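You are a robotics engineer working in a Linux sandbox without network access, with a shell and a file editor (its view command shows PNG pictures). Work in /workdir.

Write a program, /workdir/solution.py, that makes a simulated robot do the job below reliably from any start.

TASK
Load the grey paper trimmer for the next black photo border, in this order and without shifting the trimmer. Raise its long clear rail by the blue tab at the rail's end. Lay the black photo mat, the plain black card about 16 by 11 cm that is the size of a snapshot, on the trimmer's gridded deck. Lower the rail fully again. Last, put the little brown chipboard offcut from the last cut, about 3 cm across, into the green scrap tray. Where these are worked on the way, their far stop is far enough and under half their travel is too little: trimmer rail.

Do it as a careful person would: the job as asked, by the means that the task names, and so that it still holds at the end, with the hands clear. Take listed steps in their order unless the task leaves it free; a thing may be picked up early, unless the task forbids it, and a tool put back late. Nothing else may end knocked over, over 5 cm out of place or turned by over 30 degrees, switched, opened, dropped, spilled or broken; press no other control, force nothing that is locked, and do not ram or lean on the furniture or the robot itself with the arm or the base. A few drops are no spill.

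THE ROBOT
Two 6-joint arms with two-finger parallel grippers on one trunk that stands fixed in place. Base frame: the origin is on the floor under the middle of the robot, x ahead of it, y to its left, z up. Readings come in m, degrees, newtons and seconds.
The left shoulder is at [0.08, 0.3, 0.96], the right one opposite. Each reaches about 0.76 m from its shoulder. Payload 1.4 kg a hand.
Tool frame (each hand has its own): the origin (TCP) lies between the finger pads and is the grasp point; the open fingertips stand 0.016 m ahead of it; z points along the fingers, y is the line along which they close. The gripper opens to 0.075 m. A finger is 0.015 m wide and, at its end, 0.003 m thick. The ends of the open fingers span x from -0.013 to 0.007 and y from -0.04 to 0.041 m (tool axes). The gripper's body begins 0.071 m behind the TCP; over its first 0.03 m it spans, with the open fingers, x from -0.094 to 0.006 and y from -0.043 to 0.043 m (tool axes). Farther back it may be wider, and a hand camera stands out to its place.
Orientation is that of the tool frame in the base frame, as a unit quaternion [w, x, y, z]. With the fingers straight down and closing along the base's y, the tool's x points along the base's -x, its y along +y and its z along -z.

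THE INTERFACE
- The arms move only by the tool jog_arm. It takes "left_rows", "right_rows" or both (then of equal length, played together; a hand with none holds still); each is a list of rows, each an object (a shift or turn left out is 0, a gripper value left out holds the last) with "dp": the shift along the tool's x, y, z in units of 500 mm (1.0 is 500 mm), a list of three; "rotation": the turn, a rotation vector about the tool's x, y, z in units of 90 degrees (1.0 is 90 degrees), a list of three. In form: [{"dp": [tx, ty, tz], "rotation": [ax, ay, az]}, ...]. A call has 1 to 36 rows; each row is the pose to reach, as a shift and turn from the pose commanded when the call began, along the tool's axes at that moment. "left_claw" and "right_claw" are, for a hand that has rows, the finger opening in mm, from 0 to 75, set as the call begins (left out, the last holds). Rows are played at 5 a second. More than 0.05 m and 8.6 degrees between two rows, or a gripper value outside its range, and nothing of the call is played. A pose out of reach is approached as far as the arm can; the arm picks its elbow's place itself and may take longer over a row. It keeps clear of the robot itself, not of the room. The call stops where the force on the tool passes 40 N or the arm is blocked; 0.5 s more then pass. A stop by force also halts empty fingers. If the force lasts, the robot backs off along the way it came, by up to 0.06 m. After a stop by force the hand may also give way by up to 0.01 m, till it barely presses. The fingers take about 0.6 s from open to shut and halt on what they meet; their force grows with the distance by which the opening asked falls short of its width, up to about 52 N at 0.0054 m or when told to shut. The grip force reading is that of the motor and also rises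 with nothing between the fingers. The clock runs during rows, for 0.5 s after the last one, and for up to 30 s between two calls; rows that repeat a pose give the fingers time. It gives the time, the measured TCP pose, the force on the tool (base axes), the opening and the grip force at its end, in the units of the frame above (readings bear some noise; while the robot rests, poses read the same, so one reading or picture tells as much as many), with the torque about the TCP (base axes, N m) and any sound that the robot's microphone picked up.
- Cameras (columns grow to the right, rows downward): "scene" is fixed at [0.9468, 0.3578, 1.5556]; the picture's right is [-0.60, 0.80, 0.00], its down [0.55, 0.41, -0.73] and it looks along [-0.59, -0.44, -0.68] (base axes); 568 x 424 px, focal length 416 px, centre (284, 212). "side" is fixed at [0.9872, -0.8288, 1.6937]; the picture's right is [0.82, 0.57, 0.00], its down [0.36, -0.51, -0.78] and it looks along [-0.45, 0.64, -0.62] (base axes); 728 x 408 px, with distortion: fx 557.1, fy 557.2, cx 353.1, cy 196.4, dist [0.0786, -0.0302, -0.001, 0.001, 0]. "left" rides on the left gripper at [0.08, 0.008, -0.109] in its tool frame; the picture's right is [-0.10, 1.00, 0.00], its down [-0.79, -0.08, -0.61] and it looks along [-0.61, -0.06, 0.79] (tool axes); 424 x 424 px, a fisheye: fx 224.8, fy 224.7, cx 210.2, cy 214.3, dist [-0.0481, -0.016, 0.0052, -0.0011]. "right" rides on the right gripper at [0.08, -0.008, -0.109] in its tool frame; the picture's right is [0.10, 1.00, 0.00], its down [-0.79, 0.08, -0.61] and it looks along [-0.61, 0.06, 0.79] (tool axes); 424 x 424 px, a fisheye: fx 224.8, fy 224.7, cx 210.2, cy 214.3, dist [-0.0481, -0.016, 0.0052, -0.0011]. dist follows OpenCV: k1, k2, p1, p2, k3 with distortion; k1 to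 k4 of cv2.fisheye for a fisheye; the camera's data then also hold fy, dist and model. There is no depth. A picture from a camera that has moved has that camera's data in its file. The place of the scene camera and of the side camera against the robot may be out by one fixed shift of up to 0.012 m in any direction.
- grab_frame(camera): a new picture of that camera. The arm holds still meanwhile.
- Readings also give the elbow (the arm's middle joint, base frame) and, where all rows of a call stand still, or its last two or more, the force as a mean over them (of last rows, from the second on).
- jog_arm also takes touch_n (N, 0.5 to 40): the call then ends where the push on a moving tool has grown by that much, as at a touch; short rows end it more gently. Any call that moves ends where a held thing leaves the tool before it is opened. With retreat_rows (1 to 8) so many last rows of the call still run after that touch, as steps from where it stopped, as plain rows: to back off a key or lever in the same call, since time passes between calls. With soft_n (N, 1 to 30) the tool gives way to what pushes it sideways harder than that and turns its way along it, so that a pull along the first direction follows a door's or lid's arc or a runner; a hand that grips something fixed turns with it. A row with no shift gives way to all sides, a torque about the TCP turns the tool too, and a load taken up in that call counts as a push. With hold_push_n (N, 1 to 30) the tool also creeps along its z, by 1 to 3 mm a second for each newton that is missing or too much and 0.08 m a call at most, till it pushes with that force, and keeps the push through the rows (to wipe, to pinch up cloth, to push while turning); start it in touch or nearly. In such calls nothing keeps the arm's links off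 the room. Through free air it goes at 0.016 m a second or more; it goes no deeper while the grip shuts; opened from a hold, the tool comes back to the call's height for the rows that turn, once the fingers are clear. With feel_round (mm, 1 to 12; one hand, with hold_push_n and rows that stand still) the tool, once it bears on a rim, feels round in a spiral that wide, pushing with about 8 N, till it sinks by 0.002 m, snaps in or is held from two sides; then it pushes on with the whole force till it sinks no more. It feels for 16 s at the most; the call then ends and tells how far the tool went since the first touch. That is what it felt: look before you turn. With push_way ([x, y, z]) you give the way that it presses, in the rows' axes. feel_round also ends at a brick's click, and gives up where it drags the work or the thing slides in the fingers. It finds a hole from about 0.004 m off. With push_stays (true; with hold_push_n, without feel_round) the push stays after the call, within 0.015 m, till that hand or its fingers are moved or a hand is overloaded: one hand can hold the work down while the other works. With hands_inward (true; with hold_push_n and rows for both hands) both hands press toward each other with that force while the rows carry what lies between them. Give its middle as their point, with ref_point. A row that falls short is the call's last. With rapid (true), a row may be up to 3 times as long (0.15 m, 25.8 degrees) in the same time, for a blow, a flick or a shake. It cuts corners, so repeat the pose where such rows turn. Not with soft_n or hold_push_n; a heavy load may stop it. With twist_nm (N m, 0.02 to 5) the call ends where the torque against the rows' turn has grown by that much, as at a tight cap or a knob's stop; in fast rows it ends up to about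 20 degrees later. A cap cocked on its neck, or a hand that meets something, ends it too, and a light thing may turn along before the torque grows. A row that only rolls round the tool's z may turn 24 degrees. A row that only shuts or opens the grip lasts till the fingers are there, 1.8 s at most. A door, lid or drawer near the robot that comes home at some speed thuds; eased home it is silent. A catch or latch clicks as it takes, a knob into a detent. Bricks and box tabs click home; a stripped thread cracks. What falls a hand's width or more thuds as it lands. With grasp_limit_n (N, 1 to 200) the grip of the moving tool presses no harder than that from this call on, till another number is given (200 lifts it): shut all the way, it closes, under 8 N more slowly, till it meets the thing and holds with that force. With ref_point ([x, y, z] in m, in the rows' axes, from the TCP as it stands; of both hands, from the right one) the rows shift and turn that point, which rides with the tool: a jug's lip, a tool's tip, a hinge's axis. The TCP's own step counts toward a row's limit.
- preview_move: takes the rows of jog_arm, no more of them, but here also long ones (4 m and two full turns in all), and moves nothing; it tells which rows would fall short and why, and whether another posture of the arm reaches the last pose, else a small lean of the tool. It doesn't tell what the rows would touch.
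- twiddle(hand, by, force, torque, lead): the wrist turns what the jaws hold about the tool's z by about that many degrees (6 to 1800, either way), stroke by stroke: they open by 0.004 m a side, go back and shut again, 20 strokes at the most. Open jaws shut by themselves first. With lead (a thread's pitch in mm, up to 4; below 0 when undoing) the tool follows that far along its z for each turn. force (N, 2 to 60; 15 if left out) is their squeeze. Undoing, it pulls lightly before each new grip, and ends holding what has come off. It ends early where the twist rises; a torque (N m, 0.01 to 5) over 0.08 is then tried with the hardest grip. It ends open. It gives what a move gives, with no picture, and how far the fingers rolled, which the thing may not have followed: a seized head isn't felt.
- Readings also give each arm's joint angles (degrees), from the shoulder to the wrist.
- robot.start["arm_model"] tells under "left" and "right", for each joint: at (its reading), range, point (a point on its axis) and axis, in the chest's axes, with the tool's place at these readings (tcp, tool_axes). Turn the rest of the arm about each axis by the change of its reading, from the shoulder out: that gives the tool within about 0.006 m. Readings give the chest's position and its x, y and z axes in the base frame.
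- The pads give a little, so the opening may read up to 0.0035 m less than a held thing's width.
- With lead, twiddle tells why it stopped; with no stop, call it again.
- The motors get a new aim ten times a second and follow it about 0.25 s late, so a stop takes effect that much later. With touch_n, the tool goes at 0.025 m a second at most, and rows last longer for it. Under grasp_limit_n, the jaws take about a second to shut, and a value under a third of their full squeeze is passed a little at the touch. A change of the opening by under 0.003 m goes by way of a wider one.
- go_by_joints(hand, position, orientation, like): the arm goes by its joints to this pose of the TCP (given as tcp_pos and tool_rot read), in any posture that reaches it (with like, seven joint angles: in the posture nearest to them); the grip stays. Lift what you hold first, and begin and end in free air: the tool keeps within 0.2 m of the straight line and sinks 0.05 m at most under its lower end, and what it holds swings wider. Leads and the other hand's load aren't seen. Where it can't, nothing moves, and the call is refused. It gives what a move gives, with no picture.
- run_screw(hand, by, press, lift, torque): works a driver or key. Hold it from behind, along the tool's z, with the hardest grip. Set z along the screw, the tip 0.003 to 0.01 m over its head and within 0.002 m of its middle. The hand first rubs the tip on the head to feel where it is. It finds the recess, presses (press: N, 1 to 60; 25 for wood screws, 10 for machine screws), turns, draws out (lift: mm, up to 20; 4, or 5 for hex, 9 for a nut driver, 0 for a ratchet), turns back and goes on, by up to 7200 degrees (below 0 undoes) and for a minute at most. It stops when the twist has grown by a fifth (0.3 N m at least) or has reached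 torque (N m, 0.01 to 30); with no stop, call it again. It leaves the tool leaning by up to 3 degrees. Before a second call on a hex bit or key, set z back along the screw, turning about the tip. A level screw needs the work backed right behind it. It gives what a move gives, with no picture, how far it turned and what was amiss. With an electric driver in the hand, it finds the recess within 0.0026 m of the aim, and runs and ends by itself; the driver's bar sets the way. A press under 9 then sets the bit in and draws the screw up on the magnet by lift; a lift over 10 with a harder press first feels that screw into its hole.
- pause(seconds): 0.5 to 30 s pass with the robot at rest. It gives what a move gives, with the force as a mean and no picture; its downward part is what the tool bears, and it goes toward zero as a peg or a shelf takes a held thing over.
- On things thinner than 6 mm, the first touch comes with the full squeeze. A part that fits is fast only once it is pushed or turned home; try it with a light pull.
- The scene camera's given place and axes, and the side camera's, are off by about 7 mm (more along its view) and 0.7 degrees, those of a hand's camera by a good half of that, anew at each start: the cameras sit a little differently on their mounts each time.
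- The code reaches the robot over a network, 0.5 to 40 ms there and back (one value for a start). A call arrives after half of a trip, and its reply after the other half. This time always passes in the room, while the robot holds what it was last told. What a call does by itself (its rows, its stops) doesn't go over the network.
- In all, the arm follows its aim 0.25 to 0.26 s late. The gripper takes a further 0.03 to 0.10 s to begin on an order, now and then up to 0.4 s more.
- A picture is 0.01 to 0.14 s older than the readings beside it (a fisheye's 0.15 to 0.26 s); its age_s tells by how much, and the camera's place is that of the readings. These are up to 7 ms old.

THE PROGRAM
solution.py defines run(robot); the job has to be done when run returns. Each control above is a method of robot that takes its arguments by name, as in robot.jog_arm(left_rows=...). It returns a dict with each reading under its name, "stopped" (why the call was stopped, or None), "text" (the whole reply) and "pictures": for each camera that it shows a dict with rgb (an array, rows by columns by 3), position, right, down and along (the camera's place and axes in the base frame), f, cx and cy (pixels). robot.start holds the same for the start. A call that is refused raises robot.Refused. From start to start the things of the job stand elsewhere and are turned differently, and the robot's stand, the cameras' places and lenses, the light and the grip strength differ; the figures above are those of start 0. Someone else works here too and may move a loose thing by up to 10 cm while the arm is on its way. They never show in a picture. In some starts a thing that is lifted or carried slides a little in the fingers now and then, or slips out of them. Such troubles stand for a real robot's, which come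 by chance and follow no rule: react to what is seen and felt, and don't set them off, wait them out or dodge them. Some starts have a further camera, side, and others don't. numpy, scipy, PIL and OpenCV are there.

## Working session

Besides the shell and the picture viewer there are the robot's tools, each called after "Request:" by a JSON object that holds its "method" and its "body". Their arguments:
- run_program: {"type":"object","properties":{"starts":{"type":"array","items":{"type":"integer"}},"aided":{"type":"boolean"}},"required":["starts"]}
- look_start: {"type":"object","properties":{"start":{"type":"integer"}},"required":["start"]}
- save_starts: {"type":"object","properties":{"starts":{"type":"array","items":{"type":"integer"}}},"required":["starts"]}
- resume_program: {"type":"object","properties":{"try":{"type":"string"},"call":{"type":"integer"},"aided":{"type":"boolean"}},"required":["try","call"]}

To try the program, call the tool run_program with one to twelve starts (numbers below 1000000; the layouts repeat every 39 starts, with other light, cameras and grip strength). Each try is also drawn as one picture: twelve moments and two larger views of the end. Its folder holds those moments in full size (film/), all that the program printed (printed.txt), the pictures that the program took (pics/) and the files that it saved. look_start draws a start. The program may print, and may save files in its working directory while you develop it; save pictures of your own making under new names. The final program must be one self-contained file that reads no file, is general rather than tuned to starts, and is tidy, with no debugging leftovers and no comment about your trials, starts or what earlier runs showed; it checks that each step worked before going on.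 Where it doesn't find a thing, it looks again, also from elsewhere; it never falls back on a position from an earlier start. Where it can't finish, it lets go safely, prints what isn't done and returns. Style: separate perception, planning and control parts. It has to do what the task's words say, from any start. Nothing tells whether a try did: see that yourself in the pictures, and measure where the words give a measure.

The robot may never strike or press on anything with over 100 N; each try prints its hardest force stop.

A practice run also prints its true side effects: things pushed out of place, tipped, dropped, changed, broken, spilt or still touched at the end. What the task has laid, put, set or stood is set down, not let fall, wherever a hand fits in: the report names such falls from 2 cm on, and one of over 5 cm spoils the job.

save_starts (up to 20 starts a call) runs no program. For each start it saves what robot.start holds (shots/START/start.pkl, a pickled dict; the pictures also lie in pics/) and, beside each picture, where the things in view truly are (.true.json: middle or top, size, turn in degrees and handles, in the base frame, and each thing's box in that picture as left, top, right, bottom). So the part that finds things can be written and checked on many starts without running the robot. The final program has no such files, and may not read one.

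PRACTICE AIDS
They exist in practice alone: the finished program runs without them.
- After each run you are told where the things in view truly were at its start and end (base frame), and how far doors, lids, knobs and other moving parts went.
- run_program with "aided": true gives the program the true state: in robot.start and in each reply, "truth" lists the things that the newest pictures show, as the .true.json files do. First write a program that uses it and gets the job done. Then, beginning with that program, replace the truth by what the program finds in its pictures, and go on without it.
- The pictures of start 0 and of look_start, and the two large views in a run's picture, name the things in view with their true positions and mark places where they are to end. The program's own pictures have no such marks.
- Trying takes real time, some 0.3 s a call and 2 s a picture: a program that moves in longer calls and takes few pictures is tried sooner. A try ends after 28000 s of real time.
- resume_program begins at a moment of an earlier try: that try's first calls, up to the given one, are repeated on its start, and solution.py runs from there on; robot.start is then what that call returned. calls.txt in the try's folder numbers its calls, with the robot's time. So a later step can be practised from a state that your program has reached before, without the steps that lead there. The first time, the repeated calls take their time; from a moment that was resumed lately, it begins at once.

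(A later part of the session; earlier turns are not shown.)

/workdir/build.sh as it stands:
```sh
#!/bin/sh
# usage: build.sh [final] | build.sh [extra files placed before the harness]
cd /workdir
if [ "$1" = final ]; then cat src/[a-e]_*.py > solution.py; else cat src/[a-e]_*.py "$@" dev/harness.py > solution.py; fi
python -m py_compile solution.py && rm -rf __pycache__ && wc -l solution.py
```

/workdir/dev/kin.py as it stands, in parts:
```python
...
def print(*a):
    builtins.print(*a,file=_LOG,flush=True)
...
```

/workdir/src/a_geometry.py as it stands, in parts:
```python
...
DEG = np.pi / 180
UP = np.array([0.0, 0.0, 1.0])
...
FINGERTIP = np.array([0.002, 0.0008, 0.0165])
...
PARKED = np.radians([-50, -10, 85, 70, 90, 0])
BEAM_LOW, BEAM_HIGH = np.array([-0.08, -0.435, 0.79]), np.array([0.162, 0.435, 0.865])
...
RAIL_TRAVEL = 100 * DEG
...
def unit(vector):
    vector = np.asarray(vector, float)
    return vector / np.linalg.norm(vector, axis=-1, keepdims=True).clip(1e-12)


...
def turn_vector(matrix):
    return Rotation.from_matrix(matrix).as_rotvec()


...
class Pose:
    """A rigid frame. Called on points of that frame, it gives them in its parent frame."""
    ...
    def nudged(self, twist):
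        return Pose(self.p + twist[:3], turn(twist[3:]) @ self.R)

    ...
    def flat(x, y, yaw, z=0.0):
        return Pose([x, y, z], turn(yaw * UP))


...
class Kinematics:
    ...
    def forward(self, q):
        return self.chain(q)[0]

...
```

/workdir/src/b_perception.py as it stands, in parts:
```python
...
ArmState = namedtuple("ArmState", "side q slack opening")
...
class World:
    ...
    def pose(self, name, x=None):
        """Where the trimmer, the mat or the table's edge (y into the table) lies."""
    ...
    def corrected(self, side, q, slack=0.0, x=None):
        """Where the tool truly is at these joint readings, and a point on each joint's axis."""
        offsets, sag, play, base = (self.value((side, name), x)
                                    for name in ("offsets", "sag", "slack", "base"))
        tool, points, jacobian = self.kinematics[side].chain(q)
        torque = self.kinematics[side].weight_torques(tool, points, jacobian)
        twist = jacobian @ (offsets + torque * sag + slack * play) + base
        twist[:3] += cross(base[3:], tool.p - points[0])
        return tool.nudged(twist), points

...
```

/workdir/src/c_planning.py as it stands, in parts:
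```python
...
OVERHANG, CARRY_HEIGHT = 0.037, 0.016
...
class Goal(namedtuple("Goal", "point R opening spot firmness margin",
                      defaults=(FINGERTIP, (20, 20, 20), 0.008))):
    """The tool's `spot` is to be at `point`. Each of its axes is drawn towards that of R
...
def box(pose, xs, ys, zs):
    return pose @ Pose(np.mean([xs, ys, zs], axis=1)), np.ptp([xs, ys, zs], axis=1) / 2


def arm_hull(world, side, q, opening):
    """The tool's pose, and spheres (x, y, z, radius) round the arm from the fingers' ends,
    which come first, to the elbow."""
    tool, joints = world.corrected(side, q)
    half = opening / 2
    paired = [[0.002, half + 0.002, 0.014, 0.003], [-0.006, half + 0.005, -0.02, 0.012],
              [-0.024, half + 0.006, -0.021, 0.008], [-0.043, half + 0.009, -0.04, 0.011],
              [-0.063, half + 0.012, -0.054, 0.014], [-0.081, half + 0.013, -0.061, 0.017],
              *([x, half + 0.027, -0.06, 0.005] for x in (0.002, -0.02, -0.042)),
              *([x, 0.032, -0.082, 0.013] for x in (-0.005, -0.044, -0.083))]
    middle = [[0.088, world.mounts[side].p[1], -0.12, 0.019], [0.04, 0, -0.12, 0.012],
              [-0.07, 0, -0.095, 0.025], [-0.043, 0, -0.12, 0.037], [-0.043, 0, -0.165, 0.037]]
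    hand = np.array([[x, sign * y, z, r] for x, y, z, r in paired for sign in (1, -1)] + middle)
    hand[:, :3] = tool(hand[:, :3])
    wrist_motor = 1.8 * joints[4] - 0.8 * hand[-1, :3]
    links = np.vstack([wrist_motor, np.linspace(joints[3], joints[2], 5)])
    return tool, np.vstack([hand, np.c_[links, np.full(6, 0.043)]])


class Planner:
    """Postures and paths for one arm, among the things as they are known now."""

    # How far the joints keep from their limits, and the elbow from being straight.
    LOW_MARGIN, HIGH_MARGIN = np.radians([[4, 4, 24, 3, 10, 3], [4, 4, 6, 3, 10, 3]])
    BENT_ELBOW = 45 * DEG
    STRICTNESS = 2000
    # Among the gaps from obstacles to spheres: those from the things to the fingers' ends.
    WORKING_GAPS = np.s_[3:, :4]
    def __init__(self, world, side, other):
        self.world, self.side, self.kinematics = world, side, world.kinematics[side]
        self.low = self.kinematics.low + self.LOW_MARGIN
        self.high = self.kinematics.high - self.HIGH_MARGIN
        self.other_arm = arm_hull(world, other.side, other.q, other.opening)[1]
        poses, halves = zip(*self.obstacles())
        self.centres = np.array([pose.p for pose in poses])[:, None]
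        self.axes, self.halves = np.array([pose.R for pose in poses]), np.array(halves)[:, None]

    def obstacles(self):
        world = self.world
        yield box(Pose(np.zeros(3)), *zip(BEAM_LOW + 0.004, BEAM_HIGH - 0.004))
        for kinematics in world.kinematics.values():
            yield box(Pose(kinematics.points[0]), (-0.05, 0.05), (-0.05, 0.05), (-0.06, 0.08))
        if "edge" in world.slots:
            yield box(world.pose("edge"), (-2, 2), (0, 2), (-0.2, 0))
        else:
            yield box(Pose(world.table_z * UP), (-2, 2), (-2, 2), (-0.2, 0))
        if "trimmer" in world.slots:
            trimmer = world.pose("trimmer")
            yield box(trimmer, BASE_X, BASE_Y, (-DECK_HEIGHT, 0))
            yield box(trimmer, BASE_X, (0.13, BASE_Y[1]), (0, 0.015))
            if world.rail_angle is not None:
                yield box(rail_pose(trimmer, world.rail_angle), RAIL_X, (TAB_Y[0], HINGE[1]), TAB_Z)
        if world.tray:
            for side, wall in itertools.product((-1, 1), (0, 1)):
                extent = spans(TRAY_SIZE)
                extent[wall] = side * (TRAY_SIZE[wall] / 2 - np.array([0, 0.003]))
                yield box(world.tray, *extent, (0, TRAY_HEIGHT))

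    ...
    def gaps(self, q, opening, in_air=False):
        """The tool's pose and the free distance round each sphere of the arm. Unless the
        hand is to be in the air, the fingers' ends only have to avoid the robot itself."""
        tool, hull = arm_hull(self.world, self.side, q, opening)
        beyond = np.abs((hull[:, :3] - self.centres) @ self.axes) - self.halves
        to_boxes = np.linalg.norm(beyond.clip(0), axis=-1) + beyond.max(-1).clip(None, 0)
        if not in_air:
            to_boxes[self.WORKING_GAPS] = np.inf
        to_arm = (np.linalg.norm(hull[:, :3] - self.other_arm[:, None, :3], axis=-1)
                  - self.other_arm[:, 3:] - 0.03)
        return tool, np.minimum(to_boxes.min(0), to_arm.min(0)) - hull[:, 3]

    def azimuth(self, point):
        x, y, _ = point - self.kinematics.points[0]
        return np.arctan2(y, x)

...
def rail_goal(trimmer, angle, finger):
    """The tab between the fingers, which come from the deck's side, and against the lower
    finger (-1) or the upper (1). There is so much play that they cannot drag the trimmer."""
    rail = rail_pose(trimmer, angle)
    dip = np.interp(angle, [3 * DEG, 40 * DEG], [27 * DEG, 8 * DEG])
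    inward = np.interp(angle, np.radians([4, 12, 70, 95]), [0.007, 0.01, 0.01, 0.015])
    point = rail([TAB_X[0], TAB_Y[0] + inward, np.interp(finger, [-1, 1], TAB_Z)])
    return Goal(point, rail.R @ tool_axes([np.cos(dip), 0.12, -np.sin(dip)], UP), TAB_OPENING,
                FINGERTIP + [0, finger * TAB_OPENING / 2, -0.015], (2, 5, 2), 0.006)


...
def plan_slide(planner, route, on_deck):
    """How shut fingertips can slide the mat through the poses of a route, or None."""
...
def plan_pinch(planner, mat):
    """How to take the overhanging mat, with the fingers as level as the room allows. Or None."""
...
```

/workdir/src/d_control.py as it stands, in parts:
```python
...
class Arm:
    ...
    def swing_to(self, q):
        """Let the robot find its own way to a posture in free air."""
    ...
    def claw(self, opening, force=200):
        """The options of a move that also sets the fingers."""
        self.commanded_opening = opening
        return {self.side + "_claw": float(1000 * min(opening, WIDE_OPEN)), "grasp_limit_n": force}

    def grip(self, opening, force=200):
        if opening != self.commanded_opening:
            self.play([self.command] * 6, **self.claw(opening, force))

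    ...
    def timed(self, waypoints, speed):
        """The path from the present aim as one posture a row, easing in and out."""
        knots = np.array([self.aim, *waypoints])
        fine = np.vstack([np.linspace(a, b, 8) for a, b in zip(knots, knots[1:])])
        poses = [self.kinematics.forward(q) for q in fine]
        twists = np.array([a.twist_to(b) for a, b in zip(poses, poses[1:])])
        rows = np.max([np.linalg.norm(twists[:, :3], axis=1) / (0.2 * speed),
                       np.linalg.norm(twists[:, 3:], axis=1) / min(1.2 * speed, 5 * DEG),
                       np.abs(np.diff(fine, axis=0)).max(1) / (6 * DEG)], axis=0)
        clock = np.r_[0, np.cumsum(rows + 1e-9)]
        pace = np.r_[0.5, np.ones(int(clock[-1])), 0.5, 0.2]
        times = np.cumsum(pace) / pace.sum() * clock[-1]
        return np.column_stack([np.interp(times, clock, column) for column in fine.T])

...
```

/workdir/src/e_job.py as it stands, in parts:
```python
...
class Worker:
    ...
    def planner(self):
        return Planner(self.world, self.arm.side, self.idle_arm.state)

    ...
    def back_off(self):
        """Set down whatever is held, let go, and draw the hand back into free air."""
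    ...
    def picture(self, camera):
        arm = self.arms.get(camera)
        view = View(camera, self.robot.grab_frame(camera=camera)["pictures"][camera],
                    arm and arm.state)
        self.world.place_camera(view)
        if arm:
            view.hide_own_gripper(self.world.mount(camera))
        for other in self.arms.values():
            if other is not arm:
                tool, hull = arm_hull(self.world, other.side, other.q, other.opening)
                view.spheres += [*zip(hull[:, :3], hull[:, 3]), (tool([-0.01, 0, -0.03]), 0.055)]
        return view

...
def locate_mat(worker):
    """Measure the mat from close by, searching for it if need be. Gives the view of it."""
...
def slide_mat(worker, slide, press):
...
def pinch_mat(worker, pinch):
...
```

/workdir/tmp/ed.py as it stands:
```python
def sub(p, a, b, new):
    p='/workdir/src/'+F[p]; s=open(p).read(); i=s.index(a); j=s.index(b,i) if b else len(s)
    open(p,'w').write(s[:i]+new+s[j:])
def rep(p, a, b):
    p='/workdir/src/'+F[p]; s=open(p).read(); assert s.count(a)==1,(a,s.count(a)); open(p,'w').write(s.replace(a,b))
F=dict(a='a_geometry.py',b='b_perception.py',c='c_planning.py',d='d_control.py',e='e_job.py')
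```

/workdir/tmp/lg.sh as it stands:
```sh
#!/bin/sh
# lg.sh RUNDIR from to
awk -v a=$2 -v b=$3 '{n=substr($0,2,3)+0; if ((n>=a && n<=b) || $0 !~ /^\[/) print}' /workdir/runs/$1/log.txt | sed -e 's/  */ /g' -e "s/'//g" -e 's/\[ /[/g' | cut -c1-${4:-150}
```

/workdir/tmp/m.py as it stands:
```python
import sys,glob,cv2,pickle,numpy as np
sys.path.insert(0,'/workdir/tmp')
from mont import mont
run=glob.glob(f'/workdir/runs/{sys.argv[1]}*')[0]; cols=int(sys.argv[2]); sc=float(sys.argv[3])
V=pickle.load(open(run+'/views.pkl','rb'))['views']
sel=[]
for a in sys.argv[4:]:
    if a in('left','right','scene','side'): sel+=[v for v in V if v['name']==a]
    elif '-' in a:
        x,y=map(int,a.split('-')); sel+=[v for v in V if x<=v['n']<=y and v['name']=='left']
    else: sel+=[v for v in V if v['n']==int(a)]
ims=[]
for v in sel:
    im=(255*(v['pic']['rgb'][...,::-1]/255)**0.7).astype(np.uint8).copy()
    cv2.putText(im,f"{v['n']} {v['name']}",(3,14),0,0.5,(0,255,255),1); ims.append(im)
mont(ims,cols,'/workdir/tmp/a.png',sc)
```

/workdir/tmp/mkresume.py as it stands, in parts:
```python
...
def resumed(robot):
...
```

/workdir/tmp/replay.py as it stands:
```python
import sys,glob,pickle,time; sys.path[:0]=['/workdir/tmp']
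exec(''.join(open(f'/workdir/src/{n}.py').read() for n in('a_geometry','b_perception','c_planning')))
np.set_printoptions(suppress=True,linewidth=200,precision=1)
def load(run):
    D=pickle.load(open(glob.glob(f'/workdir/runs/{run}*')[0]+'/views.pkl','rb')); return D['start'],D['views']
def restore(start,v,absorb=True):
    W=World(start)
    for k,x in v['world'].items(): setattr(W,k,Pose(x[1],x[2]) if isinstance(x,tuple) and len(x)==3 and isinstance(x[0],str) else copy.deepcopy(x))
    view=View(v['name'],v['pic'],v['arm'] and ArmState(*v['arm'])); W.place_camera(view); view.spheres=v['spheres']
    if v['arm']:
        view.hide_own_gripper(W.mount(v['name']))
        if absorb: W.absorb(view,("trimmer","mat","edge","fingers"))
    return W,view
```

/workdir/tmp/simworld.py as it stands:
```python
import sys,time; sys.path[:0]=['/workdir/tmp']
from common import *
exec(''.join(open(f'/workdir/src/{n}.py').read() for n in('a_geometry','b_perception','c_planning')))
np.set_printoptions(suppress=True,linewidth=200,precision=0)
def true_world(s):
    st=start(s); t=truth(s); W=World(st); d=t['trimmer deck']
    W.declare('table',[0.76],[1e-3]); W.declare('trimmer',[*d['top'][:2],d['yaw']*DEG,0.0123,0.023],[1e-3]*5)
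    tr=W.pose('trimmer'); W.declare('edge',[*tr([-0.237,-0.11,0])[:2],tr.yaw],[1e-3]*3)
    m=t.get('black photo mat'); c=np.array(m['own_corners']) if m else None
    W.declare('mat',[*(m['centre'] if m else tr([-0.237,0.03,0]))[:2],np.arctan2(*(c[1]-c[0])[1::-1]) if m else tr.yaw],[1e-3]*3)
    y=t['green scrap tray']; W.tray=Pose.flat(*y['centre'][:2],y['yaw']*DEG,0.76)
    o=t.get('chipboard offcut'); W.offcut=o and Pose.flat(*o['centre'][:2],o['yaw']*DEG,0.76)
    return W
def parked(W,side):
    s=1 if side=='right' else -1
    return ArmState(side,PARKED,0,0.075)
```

```bash
cd /workdir/tmp && grep -n "corrected\|arm_hull" ../src/*.py ../dev/harness.py | cut -c1-140; cat > e2.py <<'EOF'
from ed import *
rep('b','''        """Where the tool truly is at these joint readings, and a point on each joint's axis."""
''','''        """Where the tool truly is at these joint readings, where they say that it is, and a
        point on each joint's axis."""
''')
rep('b','return tool.nudged(twist), points','return tool.nudged(twist), tool, points')
sub('c','def arm_hull','class Planner','''def box_distances(points, centres, axes, halves):
    beyond = np.abs((points - centres) @ axes) - halves
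    return np.linalg.norm(beyond.clip(0), axis=-1) + beyond.max(-1).clip(None, 0)


Hull = namedtuple("Hull", "tool centres centres_as_read radii")


def arm_hull(world, side, q, opening):
    """Spheres round the arm from the fingers' ends, which come first, to the elbow."""
    tool, tool_as_read, joints = world.corrected(side, q)
    half = opening / 2
    paired = [[0.002, half + 0.002, 0.014, 0.003], [-0.006, half + 0.005, -0.02, 0.012],
              [-0.024, half + 0.006, -0.021, 0.008], [-0.043, half + 0.009, -0.04, 0.011],
              [-0.063, half + 0.012, -0.054, 0.014], [-0.081, half + 0.013, -0.061, 0.017],
              *([x, half + 0.027, -0.06, 0.005] for x in (0.002, -0.02, -0.042)),
              *([x, 0.032, -0.082, 0.013] for x in (-0.005, -0.044, -0.083))]
    middle = [[0.088, world.mounts[side].p[1], -0.12, 0.019], [0.04, 0, -0.12, 0.012],
              [-0.07, 0, -0.095, 0.025], [-0.043, 0, -0.12, 0.037], [-0.043, 0, -0.165, 0.037]]
    hand = np.array([[x, sign * y, z, r] for x, y, z, r in paired for sign in (1, -1)] + middle)
    wrist_motor = 1.8 * joints[4] - 0.8 * tool_as_read(hand[-1, :3])
    links = np.vstack([wrist_motor, np.linspace(joints[3], joints[2], 5)])
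    return Hull(tool, *(np.vstack([pose(hand[:, :3]), links]) for pose in (tool, tool_as_read)),
                np.r_[hand[:, 3], 0.038, 0.048, np.full(4, 0.043)])


''')
rep('c','other.q, other.opening)[1]','other.q, other.opening)')
rep('c','''        yield box(Pose(np.zeros(3)), *zip(BEAM_LOW + 0.004, BEAM_HIGH - 0.004))
''','''        yield box(Pose(np.zeros(3)), *zip(BEAM_LOW + 0.004, BEAM_HIGH - 0.004))
''')
sub('c','''        tool, hull = arm_hull(self.world, self.side, q, opening)''','''    def azimuth''','''        hull, other = arm_hull(self.world, self.side, q, opening), self.other_arm
        to_boxes = box_distances(hull.centres, *self.boxes)
        if not in_air:
            to_boxes[self.WORKING_GAPS] = np.inf
        to_arm = (np.linalg.norm(hull.centres - other.centres[:, None], axis=-1)
                  - other.radii[:, None] - 0.03)
        # The robot itself stops where its readings put the arm against its body.
        to_body = box_distances(hull.centres_as_read, *(part[0] for part in self.boxes)) - 0.002
        return hull.tool, np.min([to_boxes.min(0), to_arm.min(0), to_body], axis=0) - hull.radii

''')
rep('c','''        self.centres = np.array([pose.p for pose in poses])[:, None]
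        self.axes, self.halves = np.array([pose.R for pose in poses]), np.array(halves)[:, None]
''','''        self.boxes = (np.array([[pose.p] for pose in poses]), np.array([pose.R for pose in poses]),
                      np.array(halves)[:, None])
''')
rep('e','''                tool, hull = arm_hull(self.world, other.side, other.q, other.opening)
                view.spheres += [*zip(hull[:, :3], hull[:, 3]), (tool([-0.01, 0, -0.03]), 0.055)]
''','''                hull = arm_hull(self.world, other.side, other.q, other.opening)
                view.spheres += [*zip(hull.centres, hull.radii), (hull.tool([-0.01, 0, -0.03]), 0.055)]
''')
rep('c','''    inward = np.interp(angle, np.radians([4, 12, 70, 95]), [0.007, 0.01, 0.01, 0.015])
''','''    inward = np.interp(angle, [4 * DEG, 12 * DEG], [0.007, 0.01])
''')
rep('d','''        rows = np.max([np.linalg.norm(twists[:, :3], axis=1) / (0.2 * speed),
                       np.linalg.norm(twists[:, 3:], axis=1) / min(1.2 * speed, 5 * DEG),
                       np.abs(np.diff(fine, axis=0)).max(1) / (6 * DEG)], axis=0)
''','''        turns = np.abs(np.diff(fine, axis=0))
        # The straighter the elbow, the more the hand sways when it turns.
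        sway = 0.2 * turns[:, 2] / np.sin(fine[1:, 2].clip(20 * DEG, 90 * DEG)) ** 2
        rows = np.max([np.maximum(np.linalg.norm(twists[:, :3], axis=1), sway) / (0.2 * speed),
                       np.linalg.norm(twists[:, 3:], axis=1) / min(1.2 * speed, 5 * DEG),
                       turns.max(1) / (6 * DEG)], axis=0)
''')
EOF
python e2.py; cat > mkerr.py <<'EOF'
import glob,pickle,numpy as np
E={}
for f in sorted(glob.glob('/workdir/runs/0*/views.pkl')):
    V=pickle.load(open(f,'rb'))['views']
    if len(V)<25: continue
    w=V[24]['world']
    try: E[int(f.split('start')[1].split('/')[0])]={k:w['x'][w['slots'][('left',k)]] for k in('offsets','sag','base','mount')}
    except KeyError: pass
pickle.dump(E,open('errs.pkl','wb')); print(list(E))
EOF
python mkerr.py; cat > t_pe.py <<'EOF'
from simworld import *
from multiprocessing import Pool
import pickle
E=pickle.load(open('errs.pkl','rb')); side=sys.argv[1]
_try=try_pinch; last=[None]
def try_pinch(p,m,*c):
    last[0]=c; return _try(p,m,*c)
def one(a):
    s,e=a; W=true_world(s); W.rail_angle=RAIL_TRAVEL; rng=np.random.default_rng(e)
    for k,v in E[e].items(): W.x[W.slots[(side,k)]]=v
    P=Planner(W,side,parked(W,'right' if side=='left' else 'left')); tr=W.pose('trimmer')
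    mat=Pose.flat(*tr([-0.21+rng.normal()*0.002,-0.11+0.055-OVERHANG+rng.uniform(-0.001,0.005),0])[:2],tr.yaw+rng.normal()*0.02,0.76)
    t0=time.time(); p=plan_pinch(P,mat); c=last[0]
    return f"{c[0]/DEG:.0f}/{c[1]/DEG:.0f}/{c[2]*1e3:.0f}{'+' if c[3]>0 else '-'}({time.time()-t0:.0f}s)" if p else "NONE"
with Pool(2) as p:
    for s in map(int,sys.argv[2:]): print(s,*p.map(one,[(s,e) for e in list(E)[:8]],1),flush=True)
EOF
OMP_NUM_THREADS=1 python t_pe.py left 0 1 2 11 8 10 6 21; OMP_NUM_THREADS=1 python t_pe.py right 0 1 2 8
```

```text
../src/b_perception.py:234:    def corrected(self, side, q, slack=0.0, x=None):
../src/b_perception.py:245:        return self.corrected(state.side, state.q, state.slack, x)[0]
../src/c_planning.py:48:def arm_hull(world, side, q, opening):
../src/c_planning.py:51:    tool, joints = world.corrected(side, q)
../src/c_planning.py:81:        self.other_arm = arm_hull(world, other.side, other.q, other.opening)[1]
../src/c_planning.py:108:        return self.world.corrected(self.side, q)[0]
../src/c_planning.py:113:        tool, hull = arm_hull(self.world, self.side, q, opening)
../src/e_job.py:87:                tool, hull = arm_hull(self.world, other.side, other.q, other.opening)
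[13, 2, 0, 15, 23, 6, 21, 8, 1]multiprocessing.pool.RemoteTraceback: 
"""
Traceback (most recent call last):
  File "/workdir/tmp/t_pe.py", line 14, in one
    return f"{c[0]/DEG:.0f}/{c[1]/DEG:.0f}/{c[2]*1e3:.0f}{'+' if c[3]>0 else '-'}({time.time()-t0:.0f}s)" if p else "NONE"
              ~^^^
TypeError: 'NoneType' object is not subscriptable
"""

The above exception was the direct cause of the following exception:

Traceback (most recent call last):
  File "/workdir/tmp/t_pe.py", line 16, in <module>
    for s in map(int,sys.argv[2:]): print(s,*p.map(one,[(s,e) for e in list(E)[:8]],1),flush=True)
                                             ~~~~~^^^^^^^^^^^^^^^^^^^^^^^^^^^^^^^^^^^^
TypeError: 'NoneType' object is not subscriptable
multiprocessing.pool.RemoteTraceback: 
"""
Traceback (most recent call last):
  File "/workdir/tmp/t_pe.py", line 14, in one
    return f"{c[0]/DEG:.0f}/{c[1]/DEG:.0f}/{c[2]*1e3:.0f}{'+' if c[3]>0 else '-'}({time.time()-t0:.0f}s)" if p else "NONE"
              ~^^^
TypeError: 'NoneType' object is not subscriptable
"""

The above exception was the direct cause of the following exception:

Traceback (most recent call last):
  File "/workdir/tmp/t_pe.py", line 16, in <module>
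    for s in map(int,sys.argv[2:]): print(s,*p.map(one,[(s,e) for e in list(E)[:8]],1),flush=True)
                                             ~~~~~^^^^^^^^^^^^^^^^^^^^^^^^^^^^^^^^^^^^
TypeError: 'NoneType' object is not subscriptable
```

```bash
cd /workdir/tmp && sed -i 's/^def one(a):/import simworld; simworld.try_pinch=try_pinch\ndef one(a):/' t_pe.py && (OMP_NUM_THREADS=1 timeout 400 python t_pe.py left 0 1 2 11 8 10 6 21; OMP_NUM_THREADS=1 timeout 170 python t_pe.py right 0 1 ) 2>&1 | tail -12 | cut -c1-200
```

```text
0 43/0/0+(5s) 43/-20/33+(8s) 43/-20/33+(7s) 43/-20/33+(9s) 43/-20/33+(8s) 43/-20/33+(7s) 43/0/0+(5s) 43/-20/33+(7s)
1 52/0/17+(15s) 52/0/17+(14s) 52/10/17+(16s) 43/0/33+(6s) 52/0/17+(14s) 52/0/17+(14s) 43/0/33+(6s) 43/0/33+(6s)
2 52/0/17+(15s) 52/0/17+(18s) 52/10/17+(12s) 52/0/17+(15s) 52/0/17+(11s) 52/0/17+(13s) 43/0/33+(5s) 43/0/33+(5s)
11 43/0/0+(5s) 43/0/0+(3s) 43/0/17+(4s) 43/0/0+(5s) 43/0/0+(4s) 34/0/17+(4s) 34/0/17+(3s) 34/0/17+(4s)
8 24/0/0+(3s) 24/0/0+(3s) 24/0/0+(3s) 24/0/0+(3s) 24/0/0+(3s) 24/0/0+(3s) 24/0/0+(3s) 24/0/0+(3s)
10 43/0/0+(6s) 43/0/0+(4s) 43/0/17+(5s) 43/0/0+(5s) 43/0/0+(4s) 34/0/17+(4s) 34/0/17+(5s) 34/0/17+(4s)
6 43/0/17+(5s) 34/0/17+(3s) 34/0/17+(4s) 34/0/17+(3s) 43/0/17+(5s) 34/0/17+(4s) 34/0/17+(4s) 43/0/17+(5s)
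21 43/0/17+(5s) 34/0/17+(4s) 34/0/17+(4s) 34/0/17+(4s) 43/0/17+(5s) 34/0/17+(3s) 34/0/17+(3s) 43/0/17+(4s)
0 43/0/0+(5s) 43/0/17+(5s) 43/0/17+(4s) 43/0/17+(5s) 43/0/17+(5s) 43/0/17+(5s) 43/0/17+(5s) 43/0/17+(4s)
1 34/20/17-(11s) 43/20/17-(13s) 43/20/17-(12s) 43/20/17-(13s) 43/20/17-(14s) 43/20/17-(12s) 34/20/17-(13s) 43/20/17-(13s)
```

```bash
cd /workdir && grep "plan_pinch\|pinch_mat" runs/020_start1/log.txt | sed 's/  */ /g' | cut -c1-130 | head -14; grep "TRUE black" runs/020_start1/log.txt | cut -c1-140 | head; cat > tmp/b1.py <<'EOF'
def wedge_goals(R, pivot, width, bite):
    flip, incline = np.sign(R[2, 1]), np.arccos(abs(R[2, 1]))
    inward, goals = unit(flip * R[:, 1] * [1, 1, 0]), []
    for slope in np.linspace(0, incline, int(incline / (9 * DEG)) + 2):
        tilt = TILT(slope)
        gap = bite * np.sin(incline - slope) + 0.001
        goals.append(Goal(pivot + (width - bite) * (np.sin(tilt) * UP - np.cos(tilt) * inward), R,
                          gap, FINGERTIP + [0, flip * gap / 2, 0], (30, 30, 30), 0.01))
    return goals[:-1] + [goals[-1]._replace(opening=0)]
TILT=lambda slope: max(slope - 10.5 * DEG, 0)
def run(robot):
    w=resumed(robot); W=w.world; arm=w.arm; arm.swing_to(arm.q)
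    globals()['plan_carry']=lambda *a: True
    p=try_pinch(w.planner(),W.pose("mat"),64*DEG,0,0,1)
    tr=w.trace
    def trace(*a,**k): tr(*a,**k); w.picture("left")
    w.trace=trace
    try: pinch_mat(w,p)
    except Setback as e: print(e)
EOF
python tmp/mkresume.py 020_start1 53 tmp/b1.py
```

```text
[ 43 101] plan_pinch => None 0.0s
[ 43 101] plan_pinch => ([1.1 0.9 1.3 1.3 2.3 0.5], (G43, G43, G43), (G43)..6, P[-336.5 -367.6] 45) 7.5s
[ 53 137] plan_pinch => ([1.1 0.9 1.3 1.3 2.3 0.5], (G43, G43, G43), (G43)..6, P[-335.5 -367. ] 45) 6.6s
[ 54 146] pinch_mat>grip l tip [-240.2 -92.9 100.9] miss [ 1.3 -0.4 0.8] F [2.9, -1.6, -0.4] w 51.0 0.0 
[ 55 149] pinch_mat>travel l tip [-175.2 -144.2 64.2] miss [ 0.2 -0.5 -1.1] F [-1.5, 4.7, 0.7] w 51.0 0.0 
[ 57 152] pinch_mat>trace l tip [-177.5 -145.6 17.7] miss [-1.5 0. -0. ] F [-2.0, 3.6, 1.0] w 51.0 0.1 
[ 59 154] pinch_mat>approach>trace l tip [-176.9 -131.5 3.7] miss [-1. -0.5 -0.1] F [-0.2, 0.0, 1.6] w 51.0 0.0 
[ 60 156] pinch_mat>approach>trace l tip [-177.3 -119.7 -7.5] miss [-2. -0.1 -2.1] F [0.5, -4.0, -1.1] w 51.0 0.0 
[ 61 159] pinch_mat>grip l tip [-177.3 -117.4 -4.8] miss [-2. 2.1 0.6] F [-0.5, 0.5, -1.7] w 21.1 0.6 
[ 62 161] pinch_mat>trace l tip [-175.5 -117.4 -0.7] miss [-0.4 0.5 -0.4] F [-1.5, 4.3, 2.6] w 16.3 0.4 
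[ 63 163] pinch_mat>trace l tip [-177.2 -115.3 4.5] miss [-2.2 1. -0.9] F [0.8, -4.1, -2.3] w 13.4 0.7 
[ 64 164] pinch_mat>trace l tip [-179.1 -112.4 16. ] miss [-4.1 0.5 -1.8] F [-0.3, -1.0, -1.5] w 8.8 0.7 
[ 65 166] pinch_mat>trace l tip [-176.5 -107.4 28.7] miss [-1.5 -0. -2.1] F [0.2, -4.1, -1.0] w 5.8 0.1 
[ 66 167] pinch_mat>trace l tip [-175.4 -101.3 41.4] miss [-0.5 -1.1 -1.6] F [1.2, -4.4, -1.8] w 1.6 27.1 
[  1     0]    TRUE black photo mat {'centre': [0.382, 0.198, 0.762], 'top_z': 0.764, 'yaw': -47, 'cz': [0, 0, 0, 0]}
[ 53   137]    TRUE black photo mat {'centre': [0.318, 0.095, 0.762], 'top_z': 0.764, 'yaw': -45, 'cz': [-1, -1, 0, 0]}
[ 77   195]    TRUE black photo mat {'centre': [0.484, 0.039, 0.773], 'top_z': 0.776, 'yaw': -93, 'cz': [11, 9, 11, 14]}
[ 91   229]    TRUE black photo mat {'centre': [0.525, 0.006, 0.773], 'top_z': 0.776, 'yaw': -95, 'cz': [12, 9, 11, 14]}
[101   259]    TRUE black photo mat {'centre': [0.525, 0.005, 0.773], 'top_z': 0.776, 'yaw': -95, 'cz': [12, 9, 11, 14]}
[111   289]    TRUE black photo mat {'centre': [0.526, 0.004, 0.773], 'top_z': 0.776, 'yaw': -95, 'cz': [12, 9, 11, 14]}
[121   319]    TRUE black photo mat {'centre': [0.529, 0.005, 0.773], 'top_z': 0.776, 'yaw': -95, 'cz': [12, 9, 11, 14]}
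[131   349]    TRUE black photo mat {'centre': [0.526, 0.007, 0.773], 'top_z': 0.776, 'yaw': -95, 'cz': [12, 9, 11, 14]}
[141   378]    TRUE black photo mat {'centre': [0.527, 0.006, 0.773], 'top_z': 0.776, 'yaw': -95, 'cz': [12, 9, 11, 14]}
[161   438]    TRUE black photo mat {'centre': [0.526, 0.007, 0.773], 'top_z': 0.776, 'yaw': -95, 'cz': [12, 9, 11, 14]}
1881 solution.py
```

Request:
{"method": "resume_program", "body": {"try": "020_start1", "call": 53, "aided": true}}

```text
start 1: the program ran to its end; ended at 137 s after 1 calls; force stops 0; side effects: none; picture: runs/026_start1/film.png
truly, at the start (base frame, m): trimmer rail middle [0.56, -0.037, 0.774], turned to -0.0 degrees (shut 0.0, open 100.0); black photo mat middle [0.382, 0.198, 0.762], its own corners [[0.287, 0.219, 0.76], [0.396, 0.102, 0.76], [0.477, 0.177, 0.76], [0.368, 0.294, 0.76]], 100% lying open; trimmer deck top [0.528, 0.009, 0.771], turned -45.0 degrees; chipboard offcut middle [0.324, 0.291, 0.761], turned -91.0 degrees; green scrap tray middle [0.536, 0.392, 0.775], turned -139.0 degrees; beach snapshot middle [0.247, 0.361, 0.762], its own corners [[0.157, 0.372, 0.76], [0.271, 0.272, 0.76], [0.338, 0.349, 0.76], [0.224, 0.449, 0.761]], 100% lying open; hills snapshot middle [0.392, 0.463, 0.762], its own corners [[0.304, 0.485, 0.76], [0.405, 0.373, 0.76], [0.481, 0.441, 0.76], [0.38, 0.554, 0.76]], 100% lying open; swing-out ruler middle [0.461, 0.098, 0.768], turned to 0.0 degrees (shut 0.0, open 90.0); rubber brayer middle [0.353, 0.601, 0.772], turned -42.0 degrees; fern card middle [0.685, 0.331, 0.763], its own corners [[0.635, 0.291, 0.76], [0.708, 0.272, 0.763], [0.735, 0.37, 0.762], [0.662, 0.39, 0.76]], 100% lying open; journal card middle [0.477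, 0.598, 0.761], its own corners [[0.415, 0.585, 0.76], [0.471, 0.534, 0.76], [0.54, 0.61, 0.76], [0.483, 0.661, 0.76]], 100% lying open; width stop middle [0.654, 0.117, 0.779], slid to 0.0 (shut 0.0, open 0.09); paper trimmer middle [0.528, 0.015, 0.77], turned -45.0 degrees; narrow black mat middle [0.562, 0.583, 0.761], its own corners [[0.48, 0.516, 0.76], [0.501, 0.497, 0.76], [0.644, 0.65, 0.76], [0.623, 0.67, 0.76]], 100% lying open; rubber roller middle [0.403, 0.658, 0.776], turned to -0.1 degrees (shut 0.0, open 360.0); black feather die-cut middle [0.758, 0.334, 0.763], turned -25.0 degrees
truly, at the end (base frame, m): trimmer rail middle [0.708, 0.111, 0.971], turned to 98.5 degrees (shut 0.0, open 100.0); black photo mat middle [0.318, 0.095, 0.762], its own corners [[0.222, 0.113, 0.759], [0.335, -0.001, 0.759], [0.413, 0.077, 0.76], [0.3, 0.19, 0.76]], 100% lying open; trimmer deck top [0.528, 0.009, 0.771], turned -45.0 degrees; chipboard offcut middle [0.324, 0.291, 0.761], turned -91.0 degrees; green scrap tray middle [0.536, 0.392, 0.775], turned -139.0 degrees; swing-out ruler middle [0.461, 0.097, 0.768], turned to 0.0 degrees (shut 0.0, open 90.0); beach snapshot middle [0.247, 0.361, 0.762], its own corners [[0.157, 0.372, 0.76], [0.271, 0.272, 0.76], [0.338, 0.349, 0.76], [0.224, 0.449, 0.761]], 100% lying open; paper trimmer middle [0.528, 0.015, 0.77], turned -45.0 degrees; width stop middle [0.654, 0.117, 0.779], slid to 0.0 (shut 0.0, open 0.09); hills snapshot middle [0.392, 0.463, 0.762], its own corners [[0.304, 0.485, 0.76], [0.405, 0.373, 0.76], [0.481, 0.441, 0.76], [0.38, 0.554, 0.76]], 100% lying open
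truly, parts that move: trimmer rail turns from 0 (shut) to 100 (open) degrees: -0 at the start, -0 to 98.7 on the way, 98.5 at the end; swing-out ruler turns from 0 (shut) to 90 (open) degrees: 0 at the start, 0 to 0 on the way, 0 at the end; width stop slides from 0 (shut) to 90 (open) mm: 0 at the start, 0 to 0 on the way, 0 at the end; rubber roller turns from 0 (shut) to 360 (open) degrees: -0.1 at the start, -0.1 to -0.1 on the way, -0.1 at the end
Traceback (most recent call last):
  File "solution.py", line 1878, in run
    try: _run(_Robot(robot))
         ~~~~^^^^^^^^^^^^^^^
  File "solution.py", line 1804, in run
    try: pinch_mat(w,p)
         ~~~~~~~~~^^^^^
  File "solution.py", line 1640, in pinch_mat
    arm, (above, before, around) = worker.arm, pinch.way_in
                                               ^^^^^^^^^^^^
AttributeError: 'NoneType' object has no attribute 'way_in'
```

```bash
cd /workdir/tmp && ./lg.sh 026_start1 0 40 120 | grep "pinch_mat\|black"
```

```text
 try: pinch_mat(w,p)
 File "solution.py", line 1640, in pinch_mat
```

```bash
cd /workdir && python - <<'EOF'
s=open('tmp/b1.py').read(); s=s[:s.index('def run')]+'''def run(robot):
    global TILT
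    w=resumed(robot); W=w.world; arm=w.arm; arm.swing_to(arm.q)
    globals()['plan_carry']=lambda *a: True
    home=W.pose("mat")
    for name,TILT in (("old",lambda s:max(s-12*DEG,s/3)+1.5*DEG),("flat",lambda s:max(s-10.5*DEG,0)),("low",lambda s:max(s-16*DEG,-DEG))):
      for inc in (52,58,64):
        p=next(filter(None,(try_pinch(w.planner(),W.pose("mat"),inc*DEG,0,o,1) for o in (0,0.017,0.033))),None)
        if not p: print(name,inc,"no plan"); continue
        try: pinch_mat(w,p); r="ok"
        except Setback as e: r=str(e)
        w.picture("left"); print(name,inc,r,_S['truth']['black photo mat'],_S['n'])
        if r=="ok":
            for st in p.stages[-2::-1]: w.trace([st],**arm.claw(st.opening,30))
            arm.grip(p.way_in[2].opening); w.trace(p.way_in[::-1])
        else: w.back_off()
        locate_mat(w)
        if np.linalg.norm(W.pose("mat").p-home.p)>0.004:
            m=W.pose("mat"); slide_mat(w,plan_slide(w.planner(),[m,Pose(home.p,m.R)],False),2.5); locate_mat(w)
'''
open('tmp/b1.py','w').write(s)
EOF
python tmp/mkresume.py 020_start1 53 tmp/b1.py
```

```text
1891 solution.py
```

Request:
{"method": "resume_program", "body": {"try": "020_start1", "call": 53, "aided": true}}

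```text
start 1: the program ran to its end; ended at 182 s after 27 calls; force stops 0; side effects: none; picture: runs/027_start1/film.png
truly, at the start (base frame, m): trimmer rail middle [0.56, -0.037, 0.774], turned to -0.0 degrees (shut 0.0, open 100.0); black photo mat middle [0.382, 0.198, 0.762], its own corners [[0.287, 0.219, 0.76], [0.396, 0.102, 0.76], [0.477, 0.177, 0.76], [0.368, 0.294, 0.76]], 100% lying open; trimmer deck top [0.528, 0.009, 0.771], turned -45.0 degrees; chipboard offcut middle [0.324, 0.291, 0.761], turned -91.0 degrees; green scrap tray middle [0.536, 0.392, 0.775], turned -139.0 degrees; beach snapshot middle [0.247, 0.361, 0.762], its own corners [[0.157, 0.372, 0.76], [0.271, 0.272, 0.76], [0.338, 0.349, 0.76], [0.224, 0.449, 0.761]], 100% lying open; hills snapshot middle [0.392, 0.463, 0.762], its own corners [[0.304, 0.485, 0.76], [0.405, 0.373, 0.76], [0.481, 0.441, 0.76], [0.38, 0.554, 0.76]], 100% lying open; swing-out ruler middle [0.461, 0.098, 0.768], turned to 0.0 degrees (shut 0.0, open 90.0); rubber brayer middle [0.353, 0.601, 0.772], turned -42.0 degrees; fern card middle [0.685, 0.331, 0.763], its own corners [[0.635, 0.291, 0.76], [0.708, 0.272, 0.763], [0.735, 0.37, 0.762], [0.662, 0.39, 0.76]], 100% lying open; journal card middle [0.477, 0.598, 0.761], its own corners [[0.415, 0.585, 0.76], [0.471, 0.534, 0.76], [0.54, 0.61, 0.76], [0.483, 0.661, 0.76]], 100% lying open; width stop middle [0.654, 0.117, 0.779], slid to 0.0 (shut 0.0, open 0.09); paper trimmer middle [0.528, 0.015, 0.77], turned -45.0 degrees; narrow black mat middle [0.562, 0.583, 0.761], its own corners [[0.48, 0.516, 0.76], [0.501, 0.497, 0.76], [0.644, 0.65, 0.76], [0.623, 0.67, 0.76]], 100% lying open; rubber roller middle [0.403, 0.658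, 0.776], turned to -0.1 degrees (shut 0.0, open 360.0); black feather die-cut middle [0.758, 0.334, 0.763], turned -25.0 degrees
truly, at the end (base frame, m): trimmer rail middle [0.708, 0.111, 0.971], turned to 98.5 degrees (shut 0.0, open 100.0); black photo mat middle [0.318, 0.095, 0.762], its own corners [[0.222, 0.113, 0.759], [0.335, -0.001, 0.759], [0.413, 0.077, 0.76], [0.3, 0.19, 0.76]], 100% lying open; trimmer deck top [0.528, 0.009, 0.771], turned -45.0 degrees; chipboard offcut middle [0.324, 0.291, 0.761], turned -91.0 degrees; green scrap tray middle [0.536, 0.392, 0.775], turned -139.0 degrees; swing-out ruler middle [0.461, 0.097, 0.768], turned to 0.0 degrees (shut 0.0, open 90.0); paper trimmer middle [0.528, 0.015, 0.77], turned -45.0 degrees; beach snapshot middle [0.247, 0.361, 0.762], its own corners [[0.157, 0.372, 0.76], [0.271, 0.272, 0.76], [0.338, 0.349, 0.76], [0.224, 0.449, 0.761]], 100% lying open; width stop middle [0.654, 0.117, 0.779], slid to 0.0 (shut 0.0, open 0.09); hills snapshot middle [0.392, 0.463, 0.762], its own corners [[0.304, 0.485, 0.76], [0.405, 0.373, 0.76], [0.481, 0.441, 0.76], [0.38, 0.554, 0.76]], 100% lying open; fern card middle [0.685, 0.331, 0.763], its own corners [[0.635, 0.291, 0.76], [0.708, 0.272, 0.763], [0.735, 0.37, 0.762], [0.662, 0.39, 0.76]], 100% lying open
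truly, parts that move: trimmer rail turns from 0 (shut) to 100 (open) degrees: -0 at the start, -0 to 98.5 on the way, 98.5 at the end; swing-out ruler turns from 0 (shut) to 90 (open) degrees: 0 at the start, 0 to 0 on the way, 0 at the end; width stop slides from 0 (shut) to 90 (open) mm: 0 at the start, 0 to 0 on the way, 0 at the end; rubber roller turns from 0 (shut) to 360 (open) degrees: -0.1 at the start, -0.1 to -0.1 on the way, -0.1 at the end
old 52 no plan
old 58 no plan
old 64 the fingers missed the mat {'centre': [0.318, 0.095, 0.762], 'top_z': 0.764, 'yaw': -45, 'cz': [-1, -1, 0, 0]} 19
Traceback (most recent call last):
  File "solution.py", line 1888, in run
    try: _run(_Robot(robot))
         ~~~~^^^^^^^^^^^^^^^
  File "solution.py", line 1815, in run
    m=W.pose("mat"); slide_mat(w,plan_slide(w.planner(),[m,Pose(home.p,m.R)],False),2.5); locate_mat(w)
                     ~~~~~~~~~^^^^^^^^^^^^^^^^^^^^^^^^^^^^^^^^^^^^^^^^^^^^^^^^^^^^^^^^^^
  File "solution.py", line 1625, in slide_mat
    world, goals = worker.world, slide.goals
                                 ^^^^^^^^^^^
AttributeError: 'NoneType' object has no attribute 'goals'
```

```bash
cd /workdir && tmp/lg.sh 027_start1 3 27 120 | grep "pinch_mat\|black\|plan_" | tail -12; grep "plan_pinch" runs/020_start8/log.txt | cut -c1-40; cd tmp; cat > t_x.py <<'EOF'
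from replay import *
s0,V0=load('020_start1'); W,_=restore(s0,[v for v in V0 if v['n']==58][0]); v=[v for v in V0 if v['n']==58][0]
P=Planner(W,'left',ArmState('right',PARKED,0,0.075)); q=v['arm'][1]; h=arm_hull(W,'left',q,0.05)
for c in (h.centres,h.centres_as_read):
    d=box_distances(c,*(p[0] for p in P.boxes))-h.radii; print(d.argmin(),d.min()*1e3,c[d.argmin()]*1e3)
print(np.degrees(turn_vector(h.tool.R@W.kinematics['left'].forward(q).R.T)))
EOF
python t_x.py
```

```text
[7 148] pinch_mat>approach>trace l tip [-191. -135. 13.1] miss [1.1 -4.4 7.9] F [-0.5, -5.4, 13.3] w 57.8 0.1 
[8 150] pinch_mat>approach>trace l tip [-192.5 -133.4 11.2] miss [0.8 -10.9 18.5] F [0.0, -7.8, 26.9] w 57.6 0.1 
[9 152] pinch_mat>grip l tip [-192.8 -142.8 5.1] miss [0.2 -20.1 11.9] F [1.5, -9.5, 23.6] w 28.0 0.8 
[10 154] pinch_mat>trace l tip [-189.4 -141.3 5. ] miss [3.3 -19.9 7.5] F [1.5, -8.0, 17.0] w 26.2 0.6 
[11 155] pinch_mat>trace l tip [-188.2 -136. 4.8] miss [4.4 -16.2 2.6] F [0.3, -6.1, 8.8] w 23.2 0.9 
[12 157] pinch_mat>trace l tip [-189.2 -117.8 13.3] miss [3.3 -1.3 0.7] F [2.1, -0.9, -1.2] w 21.6 0.0 
[13 158] pinch_mat>trace l tip [-190.1 -112.2 24.5] miss [2.8 -1.1 -0.6] F [1.1, -1.9, -2.8] w 16.6 0.1 
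[14 160] pinch_mat>trace l tip [-192.7 -104.3 36. ] miss [0.2 -0.3 -1.1] F [-0.3, -1.3, -2.6] w 13.6 0.2 
[15 161] pinch_mat>trace l tip [-191.9 -94.8 48. ] miss [1.1 0.1 -0.4] F [-0.2, -1.5, -1.0] w 9.6 0.1 
[16 163] pinch_mat>trace l tip [-191.7 -85.3 58.6] miss [1.2 0. -0. ] F [-1.1, -0.2, -0.6] w 4.6 0.1 
[17 165] pinch_mat>trace l tip [-192. -73.6 68. ] miss [0.8 0.3 0.3] F [0.0, -0.8, -1.7] w 0.0 27.4 
 m=W.pose("mat"); slide_mat(w,plan_slide(w.planner(),[m,Pose(home.p,m.R)],False),2.5); locate_mat(w)
[ 43   103]    plan_pinch => None 0.0s
[ 43   103]    plan_pinch => ([1.1 1.2 1
[ 53   134]    plan_pinch => ([1.1 1.2 1Traceback (most recent call last):
  File "/workdir/tmp/t_x.py", line 2, in <module>
    s0,V0=load('020_start1'); W,_=restore(s0,[v for v in V0 if v['n']==58][0]); v=[v for v in V0 if v['n']==58][0]
                                             ~~~~~~~~~~~~~~~~~~~~~~~~~~~~~^^^
IndexError: list index out of range
```

```bash
cd /workdir && sed -i "s/glob.glob(\(f'[^']*'\))\[0\]/sorted(glob.glob(\1))[0]/" tmp/mkresume.py tmp/replay.py tmp/m.py && grep -c "sorted(glob" tmp/mkresume.py tmp/replay.py tmp/m.py; python tmp/mkresume.py 020_start1 53 tmp/b1.py; cd tmp; python t_x.py
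```

```text
tmp/mkresume.py:1
tmp/replay.py:1
tmp/m.py:1
1891 solution.py
24 9.021453050406196 [170.6  28.9 886. ]
24 19.602646136446754 [183.8  28.3 889.7]
[-1.4  0.1 -1.2]
```

Request:
{"method": "resume_program", "body": {"try": "020_start1", "call": 53, "aided": true}}

```text
start 1: the program ran to its end; ended at 688 s after 294 calls; force stops 0; side effects: none; picture: runs/028_start1/film.png
truly, at the start (base frame, m): trimmer rail middle [0.56, -0.037, 0.774], turned to -0.0 degrees (shut 0.0, open 100.0); black photo mat middle [0.382, 0.198, 0.762], its own corners [[0.287, 0.219, 0.76], [0.396, 0.102, 0.76], [0.477, 0.177, 0.76], [0.368, 0.294, 0.76]], 100% lying open; trimmer deck top [0.528, 0.009, 0.771], turned -45.0 degrees; chipboard offcut middle [0.324, 0.291, 0.761], turned -91.0 degrees; green scrap tray middle [0.536, 0.392, 0.775], turned -139.0 degrees; beach snapshot middle [0.247, 0.361, 0.762], its own corners [[0.157, 0.372, 0.76], [0.271, 0.272, 0.76], [0.338, 0.349, 0.76], [0.224, 0.449, 0.761]], 100% lying open; hills snapshot middle [0.392, 0.463, 0.762], its own corners [[0.304, 0.485, 0.76], [0.405, 0.373, 0.76], [0.481, 0.441, 0.76], [0.38, 0.554, 0.76]], 100% lying open; swing-out ruler middle [0.461, 0.098, 0.768], turned to 0.0 degrees (shut 0.0, open 90.0); rubber brayer middle [0.353, 0.601, 0.772], turned -42.0 degrees; fern card middle [0.685, 0.331, 0.763], its own corners [[0.635, 0.291, 0.76], [0.708, 0.272, 0.763], [0.735, 0.37, 0.762], [0.662, 0.39, 0.76]], 100% lying open; journal card middle [0.477, 0.598, 0.761], its own corners [[0.415, 0.585, 0.76], [0.471, 0.534, 0.76], [0.54, 0.61, 0.76], [0.483, 0.661, 0.76]], 100% lying open; width stop middle [0.654, 0.117, 0.779], slid to 0.0 (shut 0.0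, open 0.09); paper trimmer middle [0.528, 0.015, 0.77], turned -45.0 degrees; narrow black mat middle [0.562, 0.583, 0.761], its own corners [[0.48, 0.516, 0.76], [0.501, 0.497, 0.76], [0.644, 0.65, 0.76], [0.623, 0.67, 0.76]], 100% lying open; rubber roller middle [0.403, 0.658, 0.776], turned to -0.1 degrees (shut 0.0, open 360.0); black feather die-cut middle [0.758, 0.334, 0.763], turned -25.0 degrees
truly, at the end (base frame, m): trimmer rail middle [0.708, 0.111, 0.971], turned to 98.5 degrees (shut 0.0, open 100.0); black photo mat middle [0.325, 0.095, 0.762], its own corners [[0.229, 0.111, 0.76], [0.343, 0.001, 0.756], [0.42, 0.079, 0.76], [0.306, 0.19, 0.76]], 100% lying open; trimmer deck top [0.528, 0.009, 0.771], turned -45.0 degrees; chipboard offcut middle [0.324, 0.291, 0.761], turned -91.0 degrees; green scrap tray middle [0.536, 0.392, 0.775], turned -139.0 degrees; swing-out ruler middle [0.461, 0.097, 0.768], turned to 0.0 degrees (shut 0.0, open 90.0); paper trimmer middle [0.528, 0.015, 0.77], turned -45.0 degrees; beach snapshot middle [0.247, 0.361, 0.762], its own corners [[0.157, 0.372, 0.76], [0.271, 0.272, 0.76], [0.338, 0.349, 0.76], [0.224, 0.449, 0.761]], 100% lying open; width stop middle [0.654, 0.117, 0.779], slid to 0.0 (shut 0.0, open 0.09); hills snapshot middle [0.392, 0.463, 0.762], its own corners [[0.304, 0.485, 0.76], [0.405, 0.373, 0.76], [0.481, 0.441, 0.76], [0.38, 0.554, 0.76]], 100% lying open
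truly, parts that move: trimmer rail turns from 0 (shut) to 100 (open) degrees: -0 at the start, -0 to 98.5 on the way, 98.5 at the end; swing-out ruler turns from 0 (shut) to 90 (open) degrees: 0 at the start, 0 to 0 on the way, 0 at the end; width stop slides from 0 (shut) to 90 (open) mm: 0 at the start, 0 to 0 on the way, 0 at the end; rubber roller turns from 0 (shut) to 360 (open) degrees: -0.1 at the start, -0.1 to -0.1 on the way, -0.1 at the end
old 52 ok {'centre': [0.337, 0.108, 0.788], 'top_z': 0.825, 'yaw': -48, 'cz': [60, 64, 0, 0]} 17
old 58 the fingers missed the mat {'centre': [0.338, 0.108, 0.762], 'top_z': 0.764, 'yaw': -45, 'cz': [0, 0, 0, 0]} 55
old 64 the fingers missed the mat {'centre': [0.332, 0.104, 0.762], 'top_z': 0.764, 'yaw': -43, 'cz': [0, 0, 0, 0]} 89
flat 52 ok {'centre': [0.333, 0.104, 0.796], 'top_z': 0.836, 'yaw': -47, 'cz': [72, 75, 0, 0]} 121
flat 58 the fingers missed the mat {'centre': [0.34, 0.108, 0.762], 'top_z': 0.764, 'yaw': -45, 'cz': [0, 0, 0, 0]} 149
flat 64 the fingers missed the mat {'centre': [0.337, 0.101, 0.762], 'top_z': 0.764, 'yaw': -45, 'cz': [0, -1, 0, 0]} 183
low 52 ok {'centre': [0.328, 0.098, 0.794], 'top_z': 0.833, 'yaw': -46, 'cz': [70, 72, 0, 0]} 216
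low 58 a move was cut short {'centre': [0.319, 0.096, 0.762], 'top_z': 0.768, 'yaw': -42, 'cz': [4, 3, 0, 0]} 248
low 64 a move was cut short {'centre': [0.325, 0.096, 0.763], 'top_z': 0.771, 'yaw': -44, 'cz': [9, 4, 0, 0]} 277
```

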